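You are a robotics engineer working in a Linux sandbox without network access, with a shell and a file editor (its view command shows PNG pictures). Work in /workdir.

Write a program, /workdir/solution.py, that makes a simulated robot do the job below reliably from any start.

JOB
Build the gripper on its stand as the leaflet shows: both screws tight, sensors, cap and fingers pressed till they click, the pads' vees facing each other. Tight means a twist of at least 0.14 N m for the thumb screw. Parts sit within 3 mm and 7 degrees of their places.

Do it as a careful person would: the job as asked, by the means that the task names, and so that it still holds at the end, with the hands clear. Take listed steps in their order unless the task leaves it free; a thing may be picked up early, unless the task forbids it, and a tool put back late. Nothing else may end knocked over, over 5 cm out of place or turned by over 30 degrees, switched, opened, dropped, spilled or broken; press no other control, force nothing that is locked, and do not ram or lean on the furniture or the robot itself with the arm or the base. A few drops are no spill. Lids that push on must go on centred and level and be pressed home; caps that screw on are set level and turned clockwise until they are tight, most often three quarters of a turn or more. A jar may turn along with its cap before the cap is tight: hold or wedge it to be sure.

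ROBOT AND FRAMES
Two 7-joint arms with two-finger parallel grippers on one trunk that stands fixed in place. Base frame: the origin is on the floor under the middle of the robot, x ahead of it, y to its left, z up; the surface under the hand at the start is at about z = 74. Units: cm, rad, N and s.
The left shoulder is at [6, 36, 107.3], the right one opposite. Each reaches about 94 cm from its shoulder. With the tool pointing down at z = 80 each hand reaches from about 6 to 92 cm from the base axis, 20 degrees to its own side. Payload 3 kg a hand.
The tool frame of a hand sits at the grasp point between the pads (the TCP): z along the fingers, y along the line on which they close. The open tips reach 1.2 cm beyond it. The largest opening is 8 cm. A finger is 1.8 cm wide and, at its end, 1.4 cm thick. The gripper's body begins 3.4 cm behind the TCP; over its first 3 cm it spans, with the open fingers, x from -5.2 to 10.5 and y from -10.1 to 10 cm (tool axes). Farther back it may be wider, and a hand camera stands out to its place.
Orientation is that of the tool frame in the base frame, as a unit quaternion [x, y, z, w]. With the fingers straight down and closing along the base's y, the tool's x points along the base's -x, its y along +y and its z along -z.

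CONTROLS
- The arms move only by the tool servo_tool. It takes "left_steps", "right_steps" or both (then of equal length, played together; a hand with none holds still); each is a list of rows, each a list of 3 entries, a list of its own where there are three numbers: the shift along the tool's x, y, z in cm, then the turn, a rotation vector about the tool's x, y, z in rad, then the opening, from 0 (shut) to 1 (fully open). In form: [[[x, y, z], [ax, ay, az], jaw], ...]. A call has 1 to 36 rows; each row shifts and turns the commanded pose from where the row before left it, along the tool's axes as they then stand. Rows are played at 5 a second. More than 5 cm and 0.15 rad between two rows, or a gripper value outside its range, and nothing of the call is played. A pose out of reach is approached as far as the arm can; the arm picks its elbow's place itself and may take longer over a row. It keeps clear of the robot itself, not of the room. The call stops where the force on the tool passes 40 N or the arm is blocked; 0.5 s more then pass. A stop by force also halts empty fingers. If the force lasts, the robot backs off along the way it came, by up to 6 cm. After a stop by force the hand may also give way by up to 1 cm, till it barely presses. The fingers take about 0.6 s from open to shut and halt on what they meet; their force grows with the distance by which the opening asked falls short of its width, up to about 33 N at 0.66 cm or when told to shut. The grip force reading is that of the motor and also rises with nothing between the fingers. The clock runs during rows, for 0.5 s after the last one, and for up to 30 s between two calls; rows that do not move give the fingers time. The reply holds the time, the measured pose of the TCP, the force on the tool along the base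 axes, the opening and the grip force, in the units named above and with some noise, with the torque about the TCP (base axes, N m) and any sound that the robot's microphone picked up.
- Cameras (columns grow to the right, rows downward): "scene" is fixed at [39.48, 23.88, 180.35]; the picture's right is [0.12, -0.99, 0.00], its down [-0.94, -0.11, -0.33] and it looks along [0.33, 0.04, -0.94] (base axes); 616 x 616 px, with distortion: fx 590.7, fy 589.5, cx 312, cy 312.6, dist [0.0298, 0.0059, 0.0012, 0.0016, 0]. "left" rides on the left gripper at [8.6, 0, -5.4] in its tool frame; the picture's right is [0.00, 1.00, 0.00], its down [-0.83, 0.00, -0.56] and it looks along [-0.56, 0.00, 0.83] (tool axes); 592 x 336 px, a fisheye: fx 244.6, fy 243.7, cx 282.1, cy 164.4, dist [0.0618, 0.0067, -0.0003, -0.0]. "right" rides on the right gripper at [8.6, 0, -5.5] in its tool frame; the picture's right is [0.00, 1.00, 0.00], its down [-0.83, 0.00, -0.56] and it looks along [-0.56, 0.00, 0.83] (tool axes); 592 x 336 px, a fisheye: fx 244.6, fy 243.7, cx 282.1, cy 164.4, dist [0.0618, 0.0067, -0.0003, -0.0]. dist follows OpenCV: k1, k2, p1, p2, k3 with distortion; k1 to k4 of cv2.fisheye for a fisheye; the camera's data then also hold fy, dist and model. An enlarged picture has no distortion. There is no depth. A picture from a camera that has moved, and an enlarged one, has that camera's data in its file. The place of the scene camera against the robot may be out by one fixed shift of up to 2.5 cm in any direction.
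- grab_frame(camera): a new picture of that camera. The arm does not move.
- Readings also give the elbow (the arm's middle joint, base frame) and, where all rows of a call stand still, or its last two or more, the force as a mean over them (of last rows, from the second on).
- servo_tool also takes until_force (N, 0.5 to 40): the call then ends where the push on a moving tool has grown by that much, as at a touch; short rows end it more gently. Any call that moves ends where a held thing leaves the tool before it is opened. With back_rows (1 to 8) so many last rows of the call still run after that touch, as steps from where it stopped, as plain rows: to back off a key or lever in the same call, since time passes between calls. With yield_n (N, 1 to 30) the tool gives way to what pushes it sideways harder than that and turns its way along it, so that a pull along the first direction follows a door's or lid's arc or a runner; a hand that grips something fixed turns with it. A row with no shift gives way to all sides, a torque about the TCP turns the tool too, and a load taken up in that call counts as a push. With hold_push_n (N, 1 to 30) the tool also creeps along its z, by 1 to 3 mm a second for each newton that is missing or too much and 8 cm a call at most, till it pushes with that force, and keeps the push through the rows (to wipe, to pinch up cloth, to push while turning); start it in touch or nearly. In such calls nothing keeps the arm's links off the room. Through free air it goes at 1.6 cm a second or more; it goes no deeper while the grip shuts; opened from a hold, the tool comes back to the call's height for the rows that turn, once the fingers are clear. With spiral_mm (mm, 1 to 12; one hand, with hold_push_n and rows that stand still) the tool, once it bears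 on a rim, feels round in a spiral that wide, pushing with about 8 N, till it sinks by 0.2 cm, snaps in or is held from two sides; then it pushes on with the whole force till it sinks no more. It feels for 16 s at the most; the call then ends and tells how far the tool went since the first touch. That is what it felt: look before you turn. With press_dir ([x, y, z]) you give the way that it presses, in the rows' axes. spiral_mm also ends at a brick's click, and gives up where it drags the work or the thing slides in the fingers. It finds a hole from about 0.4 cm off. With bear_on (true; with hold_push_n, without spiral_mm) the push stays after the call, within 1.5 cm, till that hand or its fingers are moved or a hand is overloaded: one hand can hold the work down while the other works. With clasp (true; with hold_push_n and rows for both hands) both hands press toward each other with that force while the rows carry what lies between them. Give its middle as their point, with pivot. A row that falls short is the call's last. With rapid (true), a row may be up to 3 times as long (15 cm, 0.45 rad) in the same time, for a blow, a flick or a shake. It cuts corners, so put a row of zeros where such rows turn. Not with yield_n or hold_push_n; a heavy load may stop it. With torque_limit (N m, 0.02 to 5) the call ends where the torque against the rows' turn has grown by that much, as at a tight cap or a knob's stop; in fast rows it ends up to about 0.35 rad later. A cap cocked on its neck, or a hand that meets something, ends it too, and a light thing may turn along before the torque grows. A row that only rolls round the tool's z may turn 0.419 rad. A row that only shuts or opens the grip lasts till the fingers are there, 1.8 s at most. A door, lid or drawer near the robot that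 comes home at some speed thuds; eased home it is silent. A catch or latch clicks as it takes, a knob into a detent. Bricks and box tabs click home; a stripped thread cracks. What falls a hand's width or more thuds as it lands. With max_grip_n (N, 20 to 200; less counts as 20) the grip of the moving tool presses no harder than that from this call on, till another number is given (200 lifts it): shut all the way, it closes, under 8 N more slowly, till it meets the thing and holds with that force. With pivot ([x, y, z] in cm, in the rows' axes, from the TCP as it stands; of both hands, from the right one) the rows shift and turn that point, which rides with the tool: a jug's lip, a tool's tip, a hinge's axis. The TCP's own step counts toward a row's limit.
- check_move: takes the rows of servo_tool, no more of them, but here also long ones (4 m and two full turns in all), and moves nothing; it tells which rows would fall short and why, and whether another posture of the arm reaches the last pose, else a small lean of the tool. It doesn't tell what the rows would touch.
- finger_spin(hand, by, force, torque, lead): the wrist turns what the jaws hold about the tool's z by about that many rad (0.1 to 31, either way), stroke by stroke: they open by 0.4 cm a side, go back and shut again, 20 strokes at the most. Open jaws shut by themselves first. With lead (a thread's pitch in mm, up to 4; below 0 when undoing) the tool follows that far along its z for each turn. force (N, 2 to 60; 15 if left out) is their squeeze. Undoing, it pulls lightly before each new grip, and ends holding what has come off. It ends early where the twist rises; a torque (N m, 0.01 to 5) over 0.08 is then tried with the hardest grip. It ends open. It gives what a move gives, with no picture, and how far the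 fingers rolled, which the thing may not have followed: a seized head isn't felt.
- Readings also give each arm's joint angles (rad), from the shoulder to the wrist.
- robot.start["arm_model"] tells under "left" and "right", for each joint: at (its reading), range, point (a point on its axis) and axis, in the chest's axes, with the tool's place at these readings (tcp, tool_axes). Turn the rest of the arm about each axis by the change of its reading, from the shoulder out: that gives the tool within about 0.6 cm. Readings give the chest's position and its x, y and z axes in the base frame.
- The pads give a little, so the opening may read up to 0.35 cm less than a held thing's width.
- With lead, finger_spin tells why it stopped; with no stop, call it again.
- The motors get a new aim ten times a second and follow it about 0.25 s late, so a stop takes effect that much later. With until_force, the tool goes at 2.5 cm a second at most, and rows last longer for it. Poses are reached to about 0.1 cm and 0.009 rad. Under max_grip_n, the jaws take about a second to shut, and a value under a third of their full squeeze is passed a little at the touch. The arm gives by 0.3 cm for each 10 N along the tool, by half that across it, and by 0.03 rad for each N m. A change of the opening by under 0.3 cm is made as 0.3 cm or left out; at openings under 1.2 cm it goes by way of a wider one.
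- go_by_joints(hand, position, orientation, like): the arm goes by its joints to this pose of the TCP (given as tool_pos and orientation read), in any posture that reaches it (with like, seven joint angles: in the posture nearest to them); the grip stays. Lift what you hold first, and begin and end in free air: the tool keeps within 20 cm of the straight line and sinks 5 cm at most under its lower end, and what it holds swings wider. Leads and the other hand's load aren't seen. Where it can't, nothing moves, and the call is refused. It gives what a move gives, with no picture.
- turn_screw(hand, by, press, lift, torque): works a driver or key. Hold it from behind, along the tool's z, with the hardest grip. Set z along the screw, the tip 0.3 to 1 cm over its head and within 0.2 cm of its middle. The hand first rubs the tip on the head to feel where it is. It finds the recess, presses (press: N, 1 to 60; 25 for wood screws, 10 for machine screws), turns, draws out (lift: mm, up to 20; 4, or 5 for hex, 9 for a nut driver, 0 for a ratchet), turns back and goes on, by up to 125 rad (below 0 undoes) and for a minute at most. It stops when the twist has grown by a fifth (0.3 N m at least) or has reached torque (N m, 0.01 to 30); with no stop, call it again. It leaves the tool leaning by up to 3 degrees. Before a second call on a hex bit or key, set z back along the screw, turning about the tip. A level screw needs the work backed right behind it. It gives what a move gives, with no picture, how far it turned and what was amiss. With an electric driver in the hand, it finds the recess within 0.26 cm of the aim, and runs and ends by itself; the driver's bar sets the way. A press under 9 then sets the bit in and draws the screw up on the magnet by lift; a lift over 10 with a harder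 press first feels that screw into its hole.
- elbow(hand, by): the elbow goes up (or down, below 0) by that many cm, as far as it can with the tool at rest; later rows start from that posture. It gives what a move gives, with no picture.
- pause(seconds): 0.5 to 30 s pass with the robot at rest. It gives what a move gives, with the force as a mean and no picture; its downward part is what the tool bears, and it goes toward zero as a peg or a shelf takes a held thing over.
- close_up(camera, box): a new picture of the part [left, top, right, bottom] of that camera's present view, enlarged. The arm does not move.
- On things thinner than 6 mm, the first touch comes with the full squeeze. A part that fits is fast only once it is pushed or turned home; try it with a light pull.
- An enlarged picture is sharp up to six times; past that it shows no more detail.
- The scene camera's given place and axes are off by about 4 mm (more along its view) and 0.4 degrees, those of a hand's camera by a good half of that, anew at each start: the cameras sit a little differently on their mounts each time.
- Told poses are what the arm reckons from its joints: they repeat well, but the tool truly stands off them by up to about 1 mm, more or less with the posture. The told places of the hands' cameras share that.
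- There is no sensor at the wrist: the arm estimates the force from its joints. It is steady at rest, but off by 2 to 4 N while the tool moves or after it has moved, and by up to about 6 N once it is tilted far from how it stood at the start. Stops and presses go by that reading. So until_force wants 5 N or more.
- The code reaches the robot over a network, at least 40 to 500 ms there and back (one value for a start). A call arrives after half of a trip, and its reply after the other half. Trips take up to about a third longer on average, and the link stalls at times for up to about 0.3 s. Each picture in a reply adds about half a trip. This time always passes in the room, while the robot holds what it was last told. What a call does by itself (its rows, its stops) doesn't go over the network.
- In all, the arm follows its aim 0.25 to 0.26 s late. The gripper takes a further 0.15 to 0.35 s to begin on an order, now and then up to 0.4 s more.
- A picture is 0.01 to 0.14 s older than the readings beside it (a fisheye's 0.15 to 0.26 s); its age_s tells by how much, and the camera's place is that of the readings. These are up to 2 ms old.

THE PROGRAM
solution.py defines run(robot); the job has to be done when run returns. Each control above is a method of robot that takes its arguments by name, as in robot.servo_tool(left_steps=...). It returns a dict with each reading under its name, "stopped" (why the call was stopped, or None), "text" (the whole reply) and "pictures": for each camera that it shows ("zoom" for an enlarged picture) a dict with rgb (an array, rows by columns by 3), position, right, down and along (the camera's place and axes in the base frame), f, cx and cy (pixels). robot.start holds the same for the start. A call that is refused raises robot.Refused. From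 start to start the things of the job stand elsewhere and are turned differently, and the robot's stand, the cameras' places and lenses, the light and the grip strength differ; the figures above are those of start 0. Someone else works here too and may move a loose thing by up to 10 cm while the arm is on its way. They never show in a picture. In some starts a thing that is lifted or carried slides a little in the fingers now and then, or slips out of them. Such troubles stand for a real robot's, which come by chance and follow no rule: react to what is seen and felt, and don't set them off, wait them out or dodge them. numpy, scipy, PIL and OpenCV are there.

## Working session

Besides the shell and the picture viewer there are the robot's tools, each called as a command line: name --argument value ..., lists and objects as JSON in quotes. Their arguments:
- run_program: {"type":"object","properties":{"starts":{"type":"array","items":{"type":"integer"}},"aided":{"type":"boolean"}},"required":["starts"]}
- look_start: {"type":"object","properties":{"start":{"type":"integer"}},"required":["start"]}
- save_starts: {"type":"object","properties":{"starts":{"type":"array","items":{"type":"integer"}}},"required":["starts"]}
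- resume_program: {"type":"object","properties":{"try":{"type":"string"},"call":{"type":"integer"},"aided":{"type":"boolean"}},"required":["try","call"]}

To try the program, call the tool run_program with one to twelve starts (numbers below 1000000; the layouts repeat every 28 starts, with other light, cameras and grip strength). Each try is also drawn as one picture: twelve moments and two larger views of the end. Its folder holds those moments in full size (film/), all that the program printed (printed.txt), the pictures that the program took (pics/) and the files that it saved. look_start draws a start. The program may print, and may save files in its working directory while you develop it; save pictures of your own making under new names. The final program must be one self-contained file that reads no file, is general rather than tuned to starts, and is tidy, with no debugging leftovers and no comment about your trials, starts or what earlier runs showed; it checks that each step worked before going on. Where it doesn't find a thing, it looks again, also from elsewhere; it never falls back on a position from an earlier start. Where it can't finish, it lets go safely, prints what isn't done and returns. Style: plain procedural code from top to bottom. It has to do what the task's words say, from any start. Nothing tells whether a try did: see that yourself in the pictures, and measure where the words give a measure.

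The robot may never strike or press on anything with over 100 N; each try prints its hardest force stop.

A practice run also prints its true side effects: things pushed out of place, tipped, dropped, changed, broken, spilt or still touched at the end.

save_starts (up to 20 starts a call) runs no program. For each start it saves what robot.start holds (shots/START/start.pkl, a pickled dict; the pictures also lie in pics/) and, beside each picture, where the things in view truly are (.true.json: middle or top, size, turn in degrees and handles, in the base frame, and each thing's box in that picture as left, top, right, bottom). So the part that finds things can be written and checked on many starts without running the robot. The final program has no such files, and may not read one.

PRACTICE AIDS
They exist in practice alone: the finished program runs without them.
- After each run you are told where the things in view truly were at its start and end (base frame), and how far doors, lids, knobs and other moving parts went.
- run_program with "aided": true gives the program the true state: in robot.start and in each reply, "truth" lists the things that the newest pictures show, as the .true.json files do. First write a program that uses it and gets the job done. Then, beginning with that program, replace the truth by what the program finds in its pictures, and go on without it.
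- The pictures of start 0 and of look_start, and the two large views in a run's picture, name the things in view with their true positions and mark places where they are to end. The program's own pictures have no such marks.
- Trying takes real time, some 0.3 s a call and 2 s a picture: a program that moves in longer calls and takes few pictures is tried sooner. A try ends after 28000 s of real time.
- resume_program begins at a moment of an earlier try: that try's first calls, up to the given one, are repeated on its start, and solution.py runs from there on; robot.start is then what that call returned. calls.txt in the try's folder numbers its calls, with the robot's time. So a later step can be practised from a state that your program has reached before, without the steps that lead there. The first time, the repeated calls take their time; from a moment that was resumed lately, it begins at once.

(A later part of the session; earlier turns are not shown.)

```bash
cd /workdir; ls; wc -l src/* ex_common.py; cat build.sh; cat src/10_geom.py
```

```text
build.sh
bundle.py
det.py
det.sh
ed.py
ex.py
ex_common.py
ex_lib.py
fingfit.py
last.sh
measure.py
mont.py
off.py
pics
pl.py
pl.sh
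res.py
runs
shots
solution.py
src
start0
t.py
v.py
  344 src/10_geom.py
   56 src/20_parts.py
  196 src/30_motion.py
   72 src/40_camera.py
  250 src/50_find.py
  206 src/60_plan.py
  273 src/70_work.py
  239 src/80_main.py
   39 ex_common.py
 1675 total
#!/bin/bash
cd /workdir
if [ -n "$1" ]; then cat $(ls src/[1-8]*.py) $@ > solution.py; else cat src/*.py > solution.py; fi
python3 -c "import ast;ast.parse(open('solution.py').read())"
from functools import lru_cache

import cv2
import numpy as np
from scipy import ndimage
from scipy.spatial import cKDTree
from scipy.spatial.transform import Rotation

# ------------------------------------------------------------------ frames
# Poses are 4x4 matrices, lengths are in cm.

X, Y, Z = np.eye(3)


def frame(pos=(0, 0, 0), rot=None):
    pose = np.eye(4)
    pose[:3, 3] = pos
    if rot is not None:
        pose[:3, :3] = rot
    return pose


def shift(x=0.0, y=0.0, z=0.0):
    return frame((x, y, z))


def turn(axis, degrees):
    return frame(rot=Rotation.from_rotvec(np.radians(degrees) * np.asarray(axis, float)).as_matrix())


def twist(values):
    """Pose from a shift and a rotation vector."""
    return frame(values[:3], cv2.Rodrigues(np.array(values[3:6], float))[0])


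def rotvec(pose):
    return Rotation.from_matrix(pose[:3, :3]).as_rotvec()


def inv(pose):
    rot = pose[:3, :3].T
    return frame(-rot @ pose[:3, 3], rot)


def apply(pose, points):
    return np.asarray(points, float) @ pose[:3, :3].T + pose[:3, 3]


def unit(v):
    return v / np.maximum(np.linalg.norm(v, axis=-1, keepdims=True), 1e-9)


def angle_between(a, b):
    return np.degrees(np.arccos(np.clip(unit(a) @ unit(b), -1, 1)))


def heading(v):
    return np.degrees(np.arctan2(v[1], v[0]))


def wrap(degrees):
    return (degrees + 180) % 360 - 180


def ramp(values, low, high):
    return np.clip((values - low) / (high - low), 0, 1)


def about(point, motion):
    """The same motion, centred on a point."""
    return frame(point) @ motion @ frame(-np.asarray(point))


def raised(pose, height):
    return shift(z=height) @ pose


def lean(pose):
    """Degrees by which the fingers of a hand point away from straight down."""
    return angle_between(pose[:3, 2], -Z)


# ------------------------------------------------------------------ shapes
# A shape is a set of convex solids, with points sampled along its edges and over its faces.


def rect(dx, dy, z, x=0.0, y=0.0):
    return np.array([[x + sx * dx / 2, y + sy * dy / 2, z] for sx, sy in ((-1, -1), (1, -1), (1, 1), (-1, 1))])


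def circle(radius, z, x=0.0, y=0.0):
    a = np.linspace(0, 2 * np.pi, 36, endpoint=False)
    return np.c_[x + radius * np.cos(a), y + radius * np.sin(a), np.full(36, z)]


def box(colour, dx, dy, z0, z1, x=0.0, y=0.0):
    return colour, [rect(dx, dy, z0, x, y), rect(dx, dy, z1, x, y)]


def rod(colour, radius, z0, z1, below=0.0, above=0.0, x=0.0, y=0.0):
    """Cylinder with optional chamfers."""
    profile = [(radius - below, z0)] * bool(below) + [(radius, z0 + below), (radius, z1 - above)]
    profile += [(radius - above, z1)] * bool(above)
    return colour, [circle(r, z, x, y) for r, z in profile]


def edge_samples(a, b, left, right, step):
    """Rows of point, tangent, the normals of the two faces that meet there and the length (in steps) it stands for."""
    n = int(np.ceil(np.linalg.norm(b - a) / step))
    s = (np.arange(n)[:, None] + 0.5) / n
    return np.c_[a + s * (b - a), np.tile(np.r_[unit(b - a), left, right, np.linalg.norm(b - a) / n / step], (n, 1))]


def inside(planes, points, margin=0.0):
    return (points @ planes[:, :3].T - planes[:, 3] < margin).all(1)


def skin_samples(rings, step):
    """Points all over the faces of a convex solid."""
    rings = rings[:, ::3] if rings.shape[1] > 12 else rings
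    count = int(np.linalg.norm(rings - np.roll(rings, 1, 1), axis=2).max() / step) + 1
    rings = np.concatenate([rings + (np.roll(rings, -1, 1) - rings) * k / count for k in range(count)], 1)
    rings = [rings[0] * 0 + rings[0].mean(0), *rings, rings[-1] * 0 + rings[-1].mean(0)]
    points = np.vstack([np.linspace(a, b, int(np.linalg.norm(b - a, axis=1).max() / step) + 2).reshape(-1, 3)
                        for a, b in zip(rings, rings[1:])])
    points = points[np.argsort(-np.linalg.norm(points - points.mean(0), axis=1))]
    return points[np.unique(np.round(points / step), axis=0, return_index=True)[1]]


def make_shape(lofts, rims=(), step=0.137):
    """lofts: (colour, rings from the bottom up); rims: (outline, normal) of holes and marks on a face."""
    solids, edges = [], []
    for colour, rings in lofts:
        rings = np.array(rings, float)
        levels, n = rings.shape[:2]
        sides = unit(np.cross(np.roll(rings, -1, 1)[:-1] - rings[:-1], rings[1:] - rings[:-1]))
        normals = np.concatenate([np.tile(-Z, (1, n, 1)), sides, np.tile(Z, (1, n, 1))])
        planes = np.c_[sides.reshape(-1, 3), (sides * rings[:-1]).sum(2).ravel()]
        planes = np.vstack([planes, np.r_[-Z, -rings[0, 0, 2]], np.r_[Z, rings[-1, 0, 2]]])
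        solids.append({"colour": colour, "planes": planes, "corners": rings.reshape(-1, 3),
                       "skin": skin_samples(rings, 2.5 * step)})
        for k in range(levels):
            for i in range(n):
                edges.append(edge_samples(rings[k, i], rings[k, (i + 1) % n], normals[k, i], normals[k + 1, i], step))
                if k + 1 < levels:
                    edges.append(edge_samples(rings[k, i], rings[k + 1, i], sides[k, i - 1], sides[k, i], step))
    edges = np.vstack(edges)
    seam = np.zeros(len(edges), bool)
    for solid in solids:
        p, a, b = edges[:, :3], 0.02 * edges[:, 6:9], 0.02 * edges[:, 9:12]
        across = inside(solid["planes"], p + a - b, -0.005) | inside(solid["planes"], p - a + b, -0.005)
        seam |= across & ~inside(solid["planes"], p + a + b)
    edges = edges[~seam]
    sharp = (edges[:, 6:9] * edges[:, 9:12]).sum(1) < 0.9
    marks = [edge_samples(a, b, normal, normal, step) for rim, normal in rims for a, b in zip(rim, np.roll(rim, -1, 0))]
    edges = np.vstack([edges] + marks)
    corners = np.vstack([solid["corners"] for solid in solids])
    middle = (corners.min(0) + corners.max(0)) / 2
    return {"solids": solids, "edges": edges, "sharp": np.r_[sharp, np.ones(len(edges) - len(sharp), bool)],
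            "corners": corners, "skin": np.vstack([solid["skin"] for solid in solids]), "middle": middle,
            "size": np.ptp(corners, axis=0), "radius": np.linalg.norm(corners - middle, axis=1).max()}


def line_shape(lines, normal, count):
    """A shape of bare lines that are seen from the side of the normal."""
    edges = np.vstack([edge_samples(a, b, normal, normal, np.linalg.norm(b - a) / (count - 0.1)) for a, b in lines])
    return {"solids": [], "edges": edges, "sharp": np.ones(len(edges), bool), "middle": np.zeros(3), "radius": 0}


def ray_entry(planes, eye, points, shrink=0.0):
    """Share of the way from eye to each point at which a convex solid is entered (inf if it is missed)."""
    slope = (points - eye) @ planes[:, :3].T
    room = planes[:, 3] - shrink - planes[:, :3] @ eye
    with np.errstate(divide="ignore", invalid="ignore"):
        t = room / slope
    enter = np.where(slope < 0, t, -np.inf).max(1)
    leave = np.where(slope >= 0, t, np.inf).min(1)
    return np.where((enter < leave) & (leave > 0), enter, np.inf)


def hidden(shape, pose, eye, points):
    """Which points (base frame) the shape hides from the eye."""
    result = np.zeros(len(points), bool)
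    middle, rays = apply(pose, shape["middle"]) - eye, unit(points - eye)
    near = np.linalg.norm(np.cross(rays, middle), axis=1) < shape["radius"]
    if near.any():
        back = inv(pose)
        for solid in shape["solids"]:
            result[near] |= ray_entry(solid["planes"], apply(back, eye), apply(back, points[near]), 0.02) < 1
    return result


def visible_edges(shape, pose, eye, others=()):
    """Indices of the edge samples seen from eye, and which of them lie on an outline."""
    edges = shape["edges"]
    view = unit(apply(inv(pose), eye) - edges[:, :3])
    a, b = (view * edges[:, 6:9]).sum(1), (view * edges[:, 9:12]).sum(1)
    outline = (a > 0) != (b > 0)
    index = np.nonzero(outline | (shape["sharp"] & (np.minimum(a, b) > 0.12)))[0]
    for other, place in [(shape, pose), *others]:
        index = index[~hidden(other, place, eye, apply(pose, edges[index, :3]))]
    return index, outline[index]


# ------------------------------------------------------------------ pictures
# A view holds a picture without distortion: pose (of the camera), f, centre and rgb.


def project(view, points):
    local = apply(inv(view["pose"]), points)
    return view["f"] * local[..., :2] / np.maximum(local[..., 2:], 1e-3) + view["centre"]


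def back_project(view, pixels, height):
    pixels = np.asarray(pixels, float)
    rays = np.concatenate([(pixels - view["centre"]) / view["f"], np.ones(pixels.shape[:-1] + (1,))], -1)
    rays, eye = rays @ view["pose"][:3, :3].T, view["pose"][:3, 3]
    return eye + rays * (height - eye[2]) / np.minimum(rays[..., 2:], -1e-3)


def sample(image, pixels):
    pixels = np.asarray(pixels, np.float32)
    return cv2.remap(image, pixels[..., 0], pixels[..., 1], cv2.INTER_LINEAR, borderMode=cv2.BORDER_REPLICATE)


def in_picture(view, pixels, border=3):
    height, width = view["rgb"].shape[:2]
    return ((pixels > border) & (pixels < [width - 1 - border, height - 1 - border])).all(-1)


def make_view(picture):
    axes = np.c_[picture["right"], picture["down"], picture["along"]]
    rgb = np.asarray(picture["rgb"], np.float32)
    return {"pose": frame(picture["position"], Rotation.from_matrix(axes).as_matrix()), "f": picture["f"],
            "centre": np.array([picture["cx"], picture["cy"]]) - 0.5, "rgb": rgb,
            "tone": cv2.GaussianBlur(np.sqrt(rgb + 4) * 16, (0, 0), 0.9)}


def match_edges(view, shape, pose, reach, others=()):
    """For each visible edge sample, the best edge of the picture within reach (pixels) across it."""
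    index, outline = visible_edges(shape, pose, view["pose"][:3, 3], others)
    pixels, along = edge_pixels(view, shape["edges"][index], pose)
    keep = in_picture(view, pixels, reach / 2 + 3)
    index, outline, pixels, along = index[keep], outline[keep], pixels[keep], along[keep]
    across = np.c_[-along[:, 1], along[:, 0]]
    match = {"index": index, "across": across, "found": pixels, "weights": np.zeros(len(index))}
    if not len(index):
        return match
    steps = np.arange(-np.ceil(reach) - 2, np.ceil(reach) + 3)
    line = pixels[:, None] + steps[None, :, None] * across[:, None]
    strips = [sample(view["tone"], line + s * along[:, None]) for s in (-2.0, 0.0, 2.0)]
    profile = sum(strips) / 3
    slope = np.linalg.norm(profile[:, 2:] - profile[:, :-2], axis=2) / 2
    lengthwise = np.linalg.norm(strips[2] - strips[0], axis=2)[:, 2:-2] / 4
    before, peak, after, steps = slope[:, :-2], slope[:, 1:-1], slope[:, 2:], steps[2:-2]
    clear = np.maximum(peak - 1.5 * lengthwise, 0) * ((peak >= before) & (peak > after))
    best = np.argmax(np.sqrt(np.minimum(clear, 20)) * np.exp(-0.7 * (steps / reach) ** 2), 1)
    before, peak, after, clear = (a[np.arange(len(best)), best] for a in (before, peak, after, clear))
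    offset = steps[best] + np.clip(0.5 * (after - before) / np.maximum(2 * peak - before - after, 1e-6), -0.5, 0.5)
    weights = ramp(clear, 0.8, 5.8) * np.where(outline, 1.0, 0.6) * shape["edges"][index, 12]
    match.update(found=pixels + offset[:, None] * across, weights=weights)
    return match


def edge_errors(view, shape, pose, match):
    pixels = project(view, apply(pose, shape["edges"][match["index"], :3]))
    return ((pixels - match["found"]) * match["across"]).sum(1)


def robust_solve(errors, weights, values, prior, scale, rounds=5):
    """Gauss-Newton steps on errors(values) in pixels, with outliers faded and a prior spread round zero."""
    base = errors(values)
    slopes = np.stack([(errors(values + 1e-5 * e) - base) / 1e-5 for e in np.eye(len(values))], 1)
    step = np.zeros(len(values))
    for k in range(rounds):
        w = weights / (1 + ((base + slopes @ step) / (scale * (1 + 2 * 0.4 ** k))) ** 2) ** 2 / (4 + scale ** 2)
        step = -np.linalg.solve(slopes.T @ (slopes * w[:, None]) + np.diag(prior ** -2.0),
                                slopes.T @ (w * base) + values / prior ** 2)
    return values + step


def edge_support(view, shape, pose, others=(), blur=1.0):
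    """Share of the shape's edges that the picture bears out, and how many of their samples are in view."""
    index, outline = visible_edges(shape, pose, view["pose"][:3, 3], others)
    pixels, along = edge_pixels(view, shape["edges"][index], pose)
    weights = np.where(outline, 1.0, 0.5) * shape["edges"][index, 12] * in_picture(view, pixels)
    if not weights.any():
        return 0.0, 0.0
    agree = agreement(sample(edge_flow(view, blur), pixels[None]), along)[0]
    return np.clip(agree, -0.3, 1) @ weights / weights.sum(), weights.sum()


def edge_pixels(view, edges, pose):
    pixels = project(view, apply(pose, edges[:, :3]))
    return pixels, unit(project(view, apply(pose, edges[:, :3] + 0.01 * edges[:, 3:6])) - pixels)


def agreement(flow, along):
    return flow[..., 0] * (along[:, 1] ** 2 - along[:, 0] ** 2) - flow[..., 1] * 2 * along[:, 0] * along[:, 1]


def fit_pose(views, shape, pose, spread, reaches, others=(), axes=None):
    """Lay a shape's edges on the pictures; spread tells how far it may shift (cm) and turn (rad) along the axes."""
    pivot = frame(apply(pose, shape["middle"]), axes)
    local, values = inv(pivot) @ pose, np.zeros(6)
    for reach in reaches:
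        matches = [match_edges(view, shape, pivot @ twist(values) @ local, reach, view["hand"] + list(others))
                   for view in views]

        def errors(v):
            moved = pivot @ twist(v) @ local
            return np.concatenate([edge_errors(view, shape, moved, m) for view, m in zip(views, matches)])

        weights = np.concatenate([m["weights"] for m in matches])
        values = robust_solve(errors, weights, values, np.array(spread, float), reach / 3)
    return pivot @ twist(values) @ local


def slide_search(view, flow, shape, pose, offsets):
    """How well the edges of a flow picture follow the shape's, for each of the shifts (base frame)."""
    index, outline = visible_edges(shape, pose, view["pose"][:3, 3])
    stride = len(index) // 130 + 1
    edges, weights = shape["edges"][index[::stride]], (np.where(outline, 1.0, 0.5) * shape["edges"][index, 12])[::stride]
    if not len(edges):
        return np.zeros(len(offsets))
    back = inv(view["pose"])
    local = apply(back @ pose, edges[:, :3]).astype(np.float32) + (offsets @ back[:3, :3].T).astype(np.float32)[:, None]
    depth = np.maximum(local[..., 2], 1e-3) / np.float32(view["f"])
    columns, rows = (local[..., k] / depth + np.float32(view["centre"][k]) for k in (0, 1))
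    found = cv2.remap(flow, columns, rows, cv2.INTER_LINEAR)
    return agreement(found, edge_pixels(view, edges, pose)[1].astype(np.float32)) @ weights / weights.sum()


def edge_flow(view, blur):
    """Edge direction at each pixel as a vector at twice the gradient's angle, of length 1 on a clear edge."""
    if ("flow", blur) not in view:
        dx, dy = (cv2.Sobel(view["tone"], cv2.CV_32F, a, 1 - a) / 8 for a in (1, 0))
        flow = cv2.GaussianBlur(np.dstack([(dx * dx - dy * dy).sum(2), 2 * (dx * dy).sum(2)]), (0, 0), blur)
        view["flow", blur] = flow / (np.linalg.norm(flow, axis=2, keepdims=True) + 12 / blur)
    return view["flow", blur]


def grid(*axes):
    return np.stack(np.meshgrid(*axes, indexing="ij"), -1).reshape(-1, len(axes)).astype(float)
```

```bash
cd /workdir; cat src/20_parts.py; cat src/30_motion.py
```

```text
# ------------------------------------------------------------------ the parts
# Each has its origin in the middle of its foot, and z up as it sits in the gripper.

CORNERS = [(sx * 4.2, sy * 2.05) for sx in (-1, 1) for sy in (-1, 1)]
SHAPES = {
    "stand": make_shape([box("orange", 12.98, 7.57, 0, 3.0)]
                        + [rod("metal", 0.4, 3.0, 3.9, above=0.12, x=x) for x in (-3, 3)]
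                        + [box("orange", 2.2, 2.4, 0, 0.3, x) for x in (-7.6, 7.6)], step=0.237),
    "rack": make_shape([box("black", 25, 3.2, 0, 2.6)] + [box("black", 2.2, 2.4, 0, 0.3, x) for x in (-13.6, 13.6)],
                       step=0.237),
    "rest": make_shape([box("black", 0.8, 4.35, 0, 1.1, x) for x in (-1.15, 1.15)]
                       + [box("black", 2.2, 2.4, 0, 0.3, x) for x in (-2.65, 2.65)]),
    "leaflet": make_shape([("white", [rect(42.5, 24, 0, y=12), rect(42.5, 0.4, 26.3, y=15.4)])], step=0.437),
    "housing": make_shape([box("grey", 11, 5.6, 0, 3.4)]
                          + [box("grey", 11, 1.5, 3.4, 4.8, y=y) for y in (-2.05, 2.05)]
                          + [box("grey", 0.5, 2.6, 3.4, 4.8, x=x) for x in (-5.25, 5.25)],
                          [(circle(0.43, 4.8, x, y), Z) for x, y in CORNERS], 0.187),
    "piston": make_shape([rod("metal", 1.0, 0, 0.8), rod("metal", 0.5, 0.8, 3.58, above=0.1)]),
    "bush": make_shape([rod("brass", 1.18, 0, 1.0)], [(circle(0.63, 1.0), Z), (circle(0.63, 0), -Z)]),
    "wedge": make_shape([("red", [rect(3.2, 2.4, 0), rect(2.0, 2.4, 1.3)])], [(circle(0.53, 1.3), Z)]),
    "jaw": make_shape([("black", [rect(3.03, 2.46, 0, -0.385), rect(3.66, 2.46, 1.35, -0.07)]),
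                       box("black", 1.45, 1.41, 1.35, 2.05), box("metal", 1.0, 1.0, 2.05, 3.3)]),
    "cover": make_shape([box("metal", 11, 5.6, 0, 0.5)],
                        [(rim, normal) for z, normal in ((0.5, Z), (0, -Z))
                         for rim in [circle(0.48, z, x, y) for x, y in CORNERS]
                         + [circle(0.56, z), rect(2.25, 1.7, z, -2.8), rect(2.25, 1.7, z, 2.8)]], 0.187),
    "screw": make_shape([rod("metal", 0.39, 0, 1.2, below=0.1), rod("metal", 0.66, 1.2, 2.75),
                         rod("metal", 0.91, 2.75, 3.9)]),
    "cap": make_shape([rod("green", 0.54, 0, 0.4), rod("green", 0.8, 0.4, 1.58, above=0.1)]),
    "sensor": make_shape([rod("metal", 0.4, 0, 2.02, below=0.1), rod("yellow", 0.64, 2.02, 3.8, above=0.1)]),
    "finger": make_shape([box("blue", 1.98, 1.98, 0, 1.82), ("blue", [rect(1.89, 1.89, 1.82), rect(1.58, 1.58, 4.6)]),
                          box("blue", 0.87, 0.87, 4.6, 5.9)], [(rect(1.1, 1.1, 0), -Z)]),
    "pad": make_shape([("coral", [[[-0.8, 0, z], [0.64, 0, z], [1.24, 1.1, z], [-0.8, 1.1, z]] for z in (0, 1.78)]),
                       ("coral", [[[-0.8, -1.1, z], [1.24, -1.1, z], [0.64, 0, z], [-0.8, 0, z]] for z in (0, 1.78)])]),
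}

# How often a shape repeats itself in a turn about its z, and the ways in which it can lie (the usual one first).
REPEATS = {"stand": 2, "rack": 2, "rest": 2, "leaflet": 1, "housing": 2, "piston": 24, "bush": 24, "wedge": 2, "jaw": 1,
           "cover": 2, "screw": 24, "cap": 24, "sensor": 24, "finger": 4, "pad": 1}
LIES = {"housing": [(X, 0), (X, 90), (X, 180), (Y, 90)], "piston": [(X, 0), (Y, 100.5)], "bush": [(X, 0), (Y, 90)],
        "wedge": [(X, 0), (X, 90), (X, 180), (Y, 115)], "jaw": [(X, 0), (X, 90), (X, -90), (Y, -90), (Y, 115)],
        "screw": [(Y, 80), (Y, 180)], "cap": [(X, 0), (Y, 90), (Y, 180)], "sensor": [(Y, 90), (Y, 180)],
        "finger": [(Y, 93), (X, 0)], "pad": [(X, 0), (X, 90), (X, -90), (Y, 90), (Y, -90), (X, 180)]}


def lying(kind, way):
    """Pose of a part at rest on the plane z = 0, with its middle over the origin."""
    shape, pose = SHAPES[kind], turn(*way)
    middle = apply(pose, shape["middle"])
    return shift(-middle[0], -middle[1], -apply(pose, shape["corners"])[:, 2].min()) @ pose


def middle_of(thing):
    return apply(thing["pose"], thing["shape"]["middle"])


# ------------------------------------------------------------------ the arms

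HANDS = ("left", "right")
SIDE = {"left": 1, "right": -1}
DOWN = frame(rot=np.diag([-1.0, 1.0, -1.0]))
UPPER_ARM, FOREARM, WRIST_OFFSET, HAND_LENGTH = 32.66, 39.28, 8.8, 21.04
TIP = 1.15  # the fingertips lie this far beyond the TCP
TABLE = 74.0
world = {"things": [], "busy": "left", "sounds": [], "bad holds": [], "mirages": [], "surveys": 0}
arms = {hand: {"held": None} for hand in HANDS}


class Setback(Exception):
    """A step did not work out."""


def call(name, **arguments):
    """Use a control and keep the readings that it gives."""
    reply = getattr(world["robot"], name)(**arguments)
    keep_readings(reply)
    world["sounds"] += [line for line in reply["text"].splitlines() if line.startswith("heard")]
    return reply


def keep_readings(reply):
    for hand, arm in arms.items():
        if hand + "_tool_pos" in reply:
            arm["pose"] = frame(reply[hand + "_tool_pos"], Rotation.from_quat(reply[hand + "_orientation"]).as_matrix())
            arm["force"] = np.array(reply[hand + "_ft_force"])
            arm["width"] = reply[hand + "_gripper_width"]
            arm["joints"] = np.array(reply[hand + "_joint angles"])


def tool_pose(pos, yaw, pitch=0.0):
    """Fingers down; at yaw 0 the camera is on the robot's side, and a positive pitch raises it."""
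    return frame(pos) @ turn(Z, yaw) @ DOWN @ turn(Y, pitch)


def posture(hand, pose):
    """Wrist, last joint's angle (degrees) and a measure of ease (below 0: not to be used) with the elbow up."""
    shoulder, axis = arms[hand]["shoulder"], pose[:3, 2]
    flange = pose[:3, 3] - HAND_LENGTH * axis
    outward = forearm = unit((flange - shoulder) * [1, 1, 0])
    for _ in range(3):
        out = unit(forearm - forearm @ axis * axis)
        wrist = flange - WRIST_OFFSET * out
        span = np.linalg.norm(wrist - shoulder)
        ahead = (wrist - shoulder) / span
        dip = np.arccos(min((FOREARM ** 2 + span ** 2 - UPPER_ARM ** 2) / (2 * FOREARM * span), 1)) + 0.21
        forearm = np.cos(dip) * ahead + np.sin(dip) * unit(ahead * ahead[2] - Z)
    last = wrap(SIDE[hand] * np.degrees(np.arctan2(-out @ pose[:3, 1], -out @ pose[:3, 0])) + 45) - 45
    ease = min((UPPER_ARM + FOREARM - 0.25 - span) / 2, (span - 30) / 5, (last + 200) / 12, (110 - last) / 12,
               (angle_between(forearm, axis) - 20) / 12, (78 - angle_between(out, outward)) / 12)
    return wrist, last, ease


@lru_cache(None)
def hand_shape(width, whole=True):
    """The hand in its tool frame, with room to spare round all but the fingers; or only what its camera sees."""
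    lofts = []
    for s in (-1, 1):
        lofts.append(box("black", 1.76, 1.43, -0.65, TIP, y=s * (width / 2 + 0.715)))
        lofts.append(("grey", [rect(2.1, 1.2, -2.1, y=s * (width / 2 + 2.0)),
                               rect(1.8, 0.8, -0.65, y=s * (width / 2 + 1.2))]))
        lofts.append(box("grey", 2.1, 2.3, -3.4, -2.1, y=s * (width / 2 + 1.55)))
    if whole:
        lofts += [("grey", [rect(5.4, 21.2, -6), rect(4.2, 21.0, -3.1)]), box("grey", 6.4, 21.2, -11, -6),
                  box("black", 3.5, 4.0, -11, -5.1, x=-3.85), box("black", 5.2, 4.2, -9, -3.9, x=9.1),
                  box("black", 8.0, 4.2, -11, -6.5, x=6), box("grey", 11, 11, -27, -10.4)]
    else:
        lofts.append(box("grey", 3.2, 21, -8, -3.4))
    shape = make_shape(lofts, step=5)
    shape["planes"] = np.array([solid["planes"] for solid in shape["solids"]])
    return shape


def obstacles(without=()):
    """Points all over the things on the table."""
    return np.vstack([np.zeros((1, 3))] + [apply(thing["pose"], thing["shape"]["skin"]) for thing in world["things"]
                                           if not any(thing is other for other in without)])


def clearance(hand, pose, width, points, load=None, floor=None):
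    """Least gap (up to 3 cm) from the hand, and from a load (shape, pose in the tool frame), to points and table."""
    shape, wrist = hand_shape(round(width, 1)), posture(hand, pose)[0]
    gaps = [3.0, apply(pose, shape["corners"])[:, 2].min() - (floor or TABLE), wrist[2] - 8 - TABLE,
            np.sqrt(((points - wrist) ** 2).sum(1).min()) - 8]
    local = apply(inv(pose), points)
    local = local[(np.abs(local - shape["middle"]) < shape["size"] / 2 + 3).all(1)]
    if len(local):
        planes = shape["planes"].reshape(-1, 4)
        gaps.append((planes[:, :3] @ local.T - planes[:, 3:]).reshape(-1, 6, len(local)).max(1).min())
    if load:
        part, place = load[0], pose @ load[1]
        gaps.append((np.abs(apply(inv(place), points) - part["middle"]) - part["size"] / 2).max(1).min())
        gaps.append(apply(place, part["corners"])[:, 2].min() - TABLE)
    return min(gaps)


def rows_through(start, poses, opening, step=4.0, swing=0.14):
    rows = []
    for goal in poses:
        change = rotvec(inv(start) @ goal)
        way = goal[:3, 3] - start[:3, 3]
        n = int(max(1, np.ceil(np.linalg.norm(way) / step), np.ceil(np.linalg.norm(change) / swing)))
        for k in range(n):
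            axes = start[:3, :3] @ Rotation.from_rotvec(change * k / n).as_matrix()
            rows.append([(axes.T @ way / n).tolist(), (change / n).tolist(), float(np.clip(opening / 8, 0, 1))])
        start = goal
    return rows


def move(hand, poses, opening=None, step=4.0, rest=0, **options):
    """Move through the poses; returns the last reply."""
    arm = arms[hand]
    if opening is not None:
        arm["opening"] = opening
    rows = rows_through(arm["aim"], poses + poses[-1:] * rest, arm["opening"], step)
    for k in range(0, len(rows), 36):
        reply = call("servo_tool", **{hand + "_steps": rows[k:k + 36]}, **options)
        if reply["stopped"]:
            break
    off = inv(poses[-1]) @ arm["pose"]
    arrived = np.linalg.norm(off[:3, 3]) < 0.6 and np.linalg.norm(rotvec(off)) < 0.05
    arm["aim"] = poses[-1] if arrived and not reply["stopped"] and "hold_push_n" not in options else arm["pose"]
    if arm["held"] and (arm["width"] < arm["held_width"] / 2 or "left the tool" in (reply["stopped"] or "")):
        raise Setback("the %s slipped out of the fingers" % arm["held"]["kind"])
    return reply


def grip(hand, opening, rest=0, **options):
    return move(hand, [arms[hand]["aim"]], opening, rest=rest, **options)


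def coordinates(hand, pose, last):
    """Position, tilt vector and yaw of a pose, the yaw unwound to suit the last joint's angle."""
    tilt = unit(np.cross(-Z, pose[:3, 2])) * np.radians(lean(pose))
    yaw = heading(-Rotation.from_rotvec(-tilt).apply(pose[:3, 0]))
    expected = SIDE[hand] * last + heading(pose[:3, 3] - arms[hand]["shoulder"])
    return np.r_[pose[:3, 3], tilt[:2], expected + wrap(yaw - expected)]


def path_through(stations):
    poses = []
    for a, b in zip(stations, stations[1:]):
        swing = np.linalg.norm(b[3:5] - a[3:5]) + np.radians(abs(b[5] - a[5]))
        count = int(np.ceil(max(np.linalg.norm(b[:3] - a[:3]) / 3.5, swing / 0.13) - 1e-3))
        for c in np.linspace(a, b, count + 1)[1:]:
            poses.append(twist(np.r_[c[:5], 0]) @ tool_pose((0, 0, 0), c[5]))
    return poses


def find_path(hand, goal, width):
    """The lowest free way to the goal: up, across (if need be upright and nearer to the robot) and down."""
    arm = arms[hand]
    held = arm["held"]
    points, load = obstacles([held]), held and (held["shape"], arm["in_hand"])
    start = coordinates(hand, arm["aim"], np.degrees(arm["joints"][6]))
    end = coordinates(hand, goal, posture(hand, goal)[1])
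    need = min(1.2, *[clearance(hand, pose, width, points, load) - 0.1 for pose in (arm["aim"], goal)])
    least_ease = min(0, posture(hand, arm["aim"])[2]) - 0.1
    for back, height in [(0, 0), (0, 8), (0, 12), (0, 16), (8, 12), (8, 20), (0, 22), (18, 20), (18, 30)]:
        tops = [np.r_[c[:2], max(c[2], TABLE + height), c[3:]] for c in (start, end)]
        turns = [np.r_[c[:3] - back * unit((c[:3] - arm["shoulder"]) * [1, 1, 0]), 0, 0, c[5]] for c in tops]
        poses = path_through([start, tops[0]] + turns * bool(back) + [tops[1], end])
        if all(posture(hand, pose)[2] > least_ease and clearance(hand, pose, width, points, load) > need
               for pose in poses[len(poses) // 2:] + poses[:len(poses) // 2]):
            return poses + [goal]
    raise Setback("no free way for the %s hand" % hand)


def travel(hand, goal, opening=None):
    """Go to a pose through free air."""
    arm = arms[hand]
    if np.abs(goal - arm["aim"]).max() < 1e-6 and opening in (None, arm["opening"]):
        return
    width = arm["width"] if opening is None else max(opening, arm["width"])
    reply = move(hand, find_path(hand, goal, width), opening, 2.0 if arm["held"] else 4.0, rest=1)
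    if not reply["stopped"] and arm["aim"] is not goal and np.linalg.norm(arm["pose"][:3, 3] - goal[:3, 3]) < 3:
        reply = move(hand, [goal], rest=2)
    if arm["aim"] is not goal:
        raise Setback("the %s hand did not get through (%s)" % (hand, reply["stopped"]))


def park(hand):
    place = tool_pose(arms[hand]["shoulder"] * [1, 1, 0] + [34, SIDE[hand] * 14, TABLE + 28], 0)
    if np.linalg.norm(arms[hand]["pose"][:3, 3] - place[:3, 3]) > 2:
        travel(hand, place)


def take_turn(hand):
    """Get the other hand out of the way."""
    park(HANDS[1 - HANDS.index(hand)])
    world["busy"] = hand
```

```bash
cd /workdir; cat src/40_camera.py; cat src/50_find.py
```

```text
# ------------------------------------------------------------------ the hand cameras

CAMERA = frame((8.6, 0, -5.45), np.array([[0, -0.829, -0.559], [1, 0, 0], [0, -0.559, 0.829]]))
FINGER_LINES = np.array([
    [[0.88, 0.935, -0.554], [0.88, 0.933, 0.6]], [[0.88, 1.424, -0.554], [0.88, 1.417, 0.6]],
    [[0.695, 0.25, 1.01], [0.695, 1.3, 1.01]], [[-0.88, 0.15, -0.654], [-0.88, 0.75, -0.654]],
    [[0.91, 1.571, -0.754], [0.98, 2.405, -2.1]], [[-0.88, 0.806, -0.754], [-1.044, 1.518, -1.9]],
    [[-0.7, 0.835, -0.654], [0.6, 0.835, -0.654]], [[0.88, 1.0, -0.654], [0.88, 1.35, -0.654]],
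    [[0.88, 0.15, -0.654], [0.88, 0.8, -0.654]]])
BODY_LINE = np.array([[1.424, -3, -3.533], [1.424, 3, -3.533]])


def picture(hand, box):
    """An enlarged view, with the camera's place corrected."""
    arm = arms[hand]
    view = make_view(call("close_up", camera=hand, box=[int(v) for v in box])["pictures"]["zoom"])
    view["pose"] = view["pose"] @ arm["mount"]
    view["hand"] = [(hand_shape(round(arm["width"], 1), False), arm["pose"])]
    view["camera"], view["table"] = hand, arm.get("table")
    return view


def picture_of(hand, point, radius):
    """An enlarged view of a ball round a point."""
    lens = arms[hand]["lens"]
    ray = apply(inv(arms[hand]["pose"] @ CAMERA), point)
    off = np.arctan2(np.hypot(ray[0], ray[1]), ray[2])
    middle = np.array([lens["cx"], lens["cy"]]) + lens["f"] * off * (1 + 0.06 * off ** 2) * unit(ray[:2])
    limits = np.array(lens["rgb"].shape[1::-1])
    half = np.clip(lens["f"] * np.arctan(radius / np.linalg.norm(ray)), 50, limits[1] / 2)
    middle = np.clip(middle, half, limits - half)
    return picture(hand, np.r_[middle - half, middle + half])


def finger_marks(width):
    lines = [line * [1, s, 1] + [0, s * width / 2, 0] for line in FINGER_LINES for s in (-1, 1)]
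    return line_shape(lines + [BODY_LINE], X, 12)


def calibrate(hand):
    """Find how the camera really sits on its mount from where it sees the fingers."""
    arm = arms[hand]
    arm["mount"], shots = np.eye(4), []
    for width, boxes in ((2, [(205, 185, 355, 335)]), (8, [(105, 205, 235, 335), (335, 205, 465, 335)])):
        grip(hand, width, rest=3)
        for box in boxes:
            view = picture(hand, box)
            shots.append((dict(view, pose=inv(arm["pose"]) @ view["pose"]), finger_marks(width)))
    told, still = shots[0][0]["pose"], np.eye(4)
    offsets = grid(np.arange(-0.7, 0.71, 0.05), np.arange(-0.7, 0.71, 0.05), np.arange(-1.4, 1.41, 0.1))
    scores = sum(slide_search(view, edge_flow(view, 3), marks, still, -offsets @ told[:3, :3].T)
                 for view, marks in shots)
    values = np.r_[offsets[np.argmax(scores)], 0, 0, 0]

    def seen(v):
        return [(dict(view, pose=told @ twist(v)), marks, still) for view, marks in shots]

    for reach in (8, 6, 4, 3, 3):
        matches = [match_edges(*shot, reach) for shot in seen(values)]
        values = robust_solve(lambda v: np.concatenate([edge_errors(*s, m) for s, m in zip(seen(v), matches)]),
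                              np.concatenate([m["weights"] for m in matches]), values,
                              np.array([0.2, 0.2, 0.4, 0.003, 0.003, 0.003]), reach / 3)
    arm["mount"] = twist(values)
    return np.mean([edge_support(*shot)[0] for shot in seen(values)])


def viewpoint(hand, point, distance, yaw, pitch):
    """Pose from which the point lies in the middle of the picture's part that the fingers leave free."""
    pose = tool_pose((0, 0, 0), yaw, pitch)
    return frame(point - apply(pose @ CAMERA, distance * np.array([0, -0.2, 0.98]))) @ pose


# ------------------------------------------------------------------ finding things

HUES = {"orange": (-55, 14), "coral": (-29, 14), "red": (-5, 12), "brass": (-76, 16), "yellow": (-80, 16),
        "green": (-143, 30), "blue": (123, 30)}
MAIN_COLOUR = {"stand": "orange", "rack": "black", "rest": "black", "bush": "brass", "wedge": "red", "jaw": "black",
               "cap": "green", "sensor": "yellow", "finger": "blue", "pad": "coral"}


def table_colour(view):
    """The commonest colour of the view, which is the table's in a view from high above."""
    return np.median(view["rgb"][100:-100:4, 100:-100:4].reshape(-1, 3), 0)


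def colour_map(view, colour):
    """How well each pixel suits the colour, from 0 to 1."""
    if colour not in view:
        log = np.log((cv2.GaussianBlur(view["rgb"], (0, 0), 1.0) + 8) / (view["table"] + 8)).astype(np.float32)
        red, blue, light = log[..., 0] - log[..., 1] + 0.04, log[..., 2] - log[..., 1] - 0.11, log.mean(2)
        strength = np.hypot(red, blue)
        if colour in HUES:
            hue, room = HUES[colour]
            off = np.abs(wrap(np.degrees(np.arctan2(blue, red)) - hue))
            view[colour] = ramp(strength, 0.25, 0.45) * ramp(off, 1.5 * room, 0.75 * room)
        elif colour == "black":
            view[colour] = ramp(strength, 0.5, 0.3) * ramp(light, -0.3, -0.8)
        else:
            view[colour] = ramp(strength, 0.45, 0.25) * ramp(light, -1.7, -1.2)
    return view[colour]


def placed(things):
    return [(thing["shape"], thing["pose"]) for thing in things]


def uncovered(view, others, border=3):
    """1 where neither the hand nor a known thing is in the picture."""
    mask = np.ones(view["rgb"].shape[:2], np.float32)
    for shape, pose in view["hand"] + others:
        for solid in shape["solids"]:
            corners = apply(pose, solid["corners"])
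            if apply(inv(view["pose"]), corners)[:, 2].min() > 1:
                cv2.fillConvexPoly(mask, cv2.convexHull(np.round(project(view, corners)).astype(np.int32)), 0)
    return cv2.erode(mask, np.ones((2 * border + 1,) * 2))


def colour_support(view, shape, pose, others):
    """Share of the shape's visible bulk that has the right colour."""
    suits, counts = [], []
    for solid in shape["solids"]:
        stride = len(solid["skin"]) // 60 + 1
        points = apply(pose, solid["skin"][::stride])
        points = points + 0.15 * (points.mean(0) - points)
        points = points[in_picture(view, project(view, points))]
        for other in others + [(dict(shape, solids=[s for s in shape["solids"] if s is not solid]), pose)]:
            points = points[~hidden(*other, view["pose"][:3, 3], points)]
        if len(points):
            suits.append(sample(colour_map(view, solid["colour"]), project(view, points)[None]).mean())
            counts.append(len(points) * stride)
    return np.average(suits, weights=counts) if suits else 0.0


def likeness(views, shape, pose, others):
    """How well the pictures bear out a shape at a pose, by its edges and its colours (0 to 1)."""
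    total = weight = 0
    for view in views:
        hiding = view["hand"] + others
        own = fit_pose([view], shape, pose, (0.1, 0.1, 0.01, 0.001, 0.001, 0.003), (4, 3), others)
        support, length = edge_support(view, shape, own, hiding)
        total += length * support * np.sqrt(colour_support(view, shape, own, hiding))
        weight += length
    whole = shape["edges"][visible_edges(shape, pose, views[0]["pose"][:3, 3])[0], 12].sum()
    return total / max(weight, 0.3 * whole)


def scale_at(view, point):
    """Pixels per cm."""
    return view["f"] / max(apply(inv(view["pose"]), point)[2], 1)


def views_of(views, point, border=10):
    """The views that show the point, the one that has it nearest to its middle first."""
    showing = [view for view in views if in_picture(view, project(view, point), border)]
    return sorted(showing, key=lambda view: np.linalg.norm(project(view, point) - len(view["rgb"]) / 2))


def likely_spots(kind, views, area, count):
    """Places within the area (low corner, high corner) where the pictures hint at a thing of this kind."""
    shape, colour = SHAPES[kind], MAIN_COLOUR.get(kind)
    xs, ys = (np.arange(low, high, 0.4) for low, high in zip(*area))
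    points = np.c_[grid(xs, ys), np.full(len(xs) * len(ys), TABLE + min(shape["size"]) * 0.7)]
    hints, seen = np.zeros((2, len(xs), len(ys)))
    for view in views:
        hint = colour_map(view, colour or "metal") * view["open"]
        if not colour:
            hint = hint * np.linalg.norm(edge_flow(view, 1.0), axis=2)
        pixels = project(view, points).reshape(len(xs), len(ys), 2)
        hints += sample(cv2.blur(hint.astype(np.float32), (5, 5)), pixels) * in_picture(view, pixels)
        seen += in_picture(view, pixels)
    spread = min(shape["radius"], 4) / 0.4
    hints = ndimage.gaussian_filter(hints / np.maximum(seen, 1), 0.5 * spread)
    spots = []
    floor = 0.15 * hints.max() + 1e-3
    while len(spots) < count and hints.max() > floor:
        i, j = np.unravel_index(np.argmax(hints), hints.shape)
        spots.append(np.array([xs[i], ys[j], TABLE]))
        hints[np.hypot(xs[:, None] - xs[i], ys - ys[j]) < max(shape["radius"] * 0.8, 2.2)] = 0
    return spots


def pose_guesses(kind, views, spot, ways):
    """Poses round a spot, for each way of lying and each turn the best one, with their scores."""
    shape, guesses = SHAPES[kind], []
    step = 0.12 + 0.025 * shape["radius"]
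    reach = np.arange(-9, 10) * step if shape["radius"] < 3 else np.arange(-15, 16) * step
    offsets = grid(reach, reach, [0])
    views = views_of(views, spot)[:2]
    flows = [edge_flow(view, min(round(0.6 * step * scale_at(view, spot) + 0.5), 6)) * view["open"][..., None]
             for view in views]
    for way in ways if views else []:
        span = 360 / REPEATS[kind] if way[1] % 180 == 0 else 360
        for yaw in np.arange(0, span, np.degrees(2.2 * step / shape["radius"])):
            pose = frame(spot) @ turn(Z, yaw) @ lying(kind, way)
            scores = np.mean([slide_search(view, flow, shape, pose, offsets) for view, flow in zip(views, flows)], 0)
            guesses.append((scores.max(), frame(offsets[np.argmax(scores)]) @ pose))
    return sorted(guesses, key=lambda guess: -guess[0])


ON_TABLE = (0.5, 0.5, 0.05, 0.01, 0.01, 0.2)
PROPPED = (0.5, 0.5, 0.5, 0.15, 0.15, 0.2)


def overlap(shape, pose, others, margin):
    """Share of a shape's skin that lies within the margin of the other things."""
    points = apply(pose, shape["skin"][::3])
    return np.any([np.zeros(len(points), bool)] + [inside(solid["planes"], apply(inv(place), points), margin)
                                                   for other, place in others for solid in other["solids"]], 0).mean()


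def settle(kind, views, pose, others):
    """Fit a guess to the pictures: flat on the table, or else propped up on something. Gives likeness and pose."""
    shape = SHAPES[kind]
    middle = apply(pose, shape["middle"])
    views = views_of(views, middle, -5 * shape["radius"])[:3]
    if not views:
        return 0, pose
    others = [(s, p) for s, p in others if np.linalg.norm(apply(p, s["middle"]) - middle) < s["radius"] + 14]
    first = max((0.25 + 0.04 * shape["radius"]) * scale_at(views[0], middle), 4)
    reaches = (first, 0.6 * first + 1, 0.3 * first + 2, 3)
    fits = [fit_pose(views, shape, pose, ON_TABLE, reaches, others)]
    if kind == "cover":
        fits += [fit_pose(views, shape, raised(pose, 1) @ turn(Y, tilt), PROPPED, reaches[:1] + reaches, others)
                 for tilt in (-10, 0, 10)]
    elif kind in LIES and overlap(shape, fits[0], others, 0.2):
        fits.append(fit_pose(views, shape, fits[0], PROPPED, reaches[:1] + reaches, others))
    finds = [(likeness(views, shape, fit, others) - 0.03 * bool(k), fit) for k, fit in enumerate(fits)
             if apply(fit, shape["corners"])[:, 2].min() > TABLE - 0.3 and overlap(shape, fit, others, -0.2) < 0.25]
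    return max(finds, key=lambda find: find[0], default=(0, pose))


def search(kind, views, others, area, ways, spots=8):
    """Likenesses and poses of what could be a thing of this kind, the best first."""
    shape = SHAPES[kind]
    for view in views:
        view["open"] = uncovered(view, others)
    guesses = [pose_guesses(kind, views, spot, ways) for spot in likely_spots(kind, views, area, spots)]
    guesses = sorted([group for group in guesses if group], key=lambda group: -group[0][0])
    finds = []
    for group in guesses:
        known = any(score > 0.5 and np.linalg.norm(apply(pose - group[0][1], shape["middle"])) < 1 for score, pose in finds)
        if group[0][0] > 0.55 * guesses[0][0][0] and not known:
            finds.append(max((settle(kind, views, pose, others) for _, pose in group[:2 + len(ways)]),
                             key=lambda find: find[0]))
    mirages = [place for other, place in world["mirages"] if other == kind]
    finds = [(score - 0.1 * sum(np.linalg.norm(apply(pose, shape["middle"]) - place) < 1.5 for place in mirages), pose)
             for score, pose in finds]
    return sorted(finds, key=lambda find: -find[0])


def find_leaflet(views, stand):
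    """The leaflet stands somewhere behind the stand and faces the robot."""
    face = SHAPES["leaflet"]["corners"][[0, 1, 5, 4]]
    shape, guesses = line_shape(zip(face, np.roll(face, -1, 0)), Z - Y, 40), []
    flows = [edge_flow(view, 2) * uncovered(view, [])[..., None] for view in views]
    offsets = grid(np.arange(-12, 12, 0.5), np.arange(-30, 30, 0.7), [0])
    for yaw in np.arange(-126, -54, 1.5):
        pose = frame(stand[:3, 3] + 18 * X) @ turn(Z, yaw)
        scores = sum(slide_search(view, flow, shape, pose, offsets) for view, flow in zip(views, flows))
        guesses.append((scores.max(), frame(offsets[np.argmax(scores)]) @ pose))
    return fit_pose(views, shape, max(guesses, key=lambda guess: guess[0])[1], (2, 2, 0.05, 0.01, 0.01, 0.1), (8, 5, 3))


def find_front_edge(views):
    """The x of the table's near edge."""
    line, xs = line_shape([np.array([[0, -25, 0], [0, 35, 0]])], Z, 120), np.arange(40, 62, 0.1)
    scores = sum(slide_search(view, edge_flow(view, 1.5), line, shift(50, 0, TABLE), grid(xs - 50, [0], [0]))
                 for view in views)
    return xs[np.argmax(scores)]


COUNTS = {"finger": 2, "wedge": 1, "pad": 2, "sensor": 2, "bush": 1, "housing": 1, "cover": 1, "rest": 1, "jaw": 2,
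          "screw": 2, "piston": 1, "cap": 1}
SURE = {"stand": 0.5, "rack": 0.35, "housing": 0.55, "cover": 0.55, "screw": 0.36, "piston": 0.5}


def add_thing(kind, pose, loose=True):
    thing = {"kind": kind, "shape": SHAPES[kind], "pose": pose, "loose": loose}
    world["things"].append(thing)
    return thing


def forget(thing):
    world["things"] = [other for other in world["things"] if other is not thing]


def things_of(kind):
    return [thing for thing in world["things"] if thing["kind"] == kind]


def discover(kind, views, area, count, ways=1):
    """Add up to count things of a kind that are not known yet; gives those that it found."""
    found, shape = [], SHAPES[kind]
    for score, pose in search(kind, views, placed(world["things"]), area, LIES.get(kind, [(X, 0)])[:ways]):
        if len(found) < count and score > SURE.get(kind, 0.45) and overlap(shape, pose, placed(found), 0) < 0.1:
            found.append(add_thing(kind, pose, kind in HOLDS))
    return found


def find_cap(views, rack):
    """The cap stands in one of the rack's holes."""
    shape, others = SHAPES["cap"], placed([rack])
    poses = [rack["pose"] @ shift(x, 0, 2.2) for x in (-10, -5, 0, 5, 10)]
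    finds = [(likeness(views_of(views, pose[:3, 3])[:2], shape, pose, others), pose)
             for pose in poses if views_of(views, pose[:3, 3])]
    score, pose = max(finds, key=lambda find: find[0], default=(0, None))
    if score > 0.3:
        add_thing("cap", pose)


def find_missing(views, area, ways=1):
    """Look in the pictures for the things not known yet, lying in one of their first so many ways."""
    area = np.maximum(area[0], world["area"][0]), np.minimum(area[1], world["area"][1])
    if not things_of("rack"):
        discover("rack", views, area, 1)
    if things_of("rack") and not things_of("cap"):
        find_cap(views, things_of("rack")[0])
    for kind, count in COUNTS.items():
        if len(things_of(kind)) < count:
            discover(kind, views, area, count - len(things_of(kind)), ways)
```

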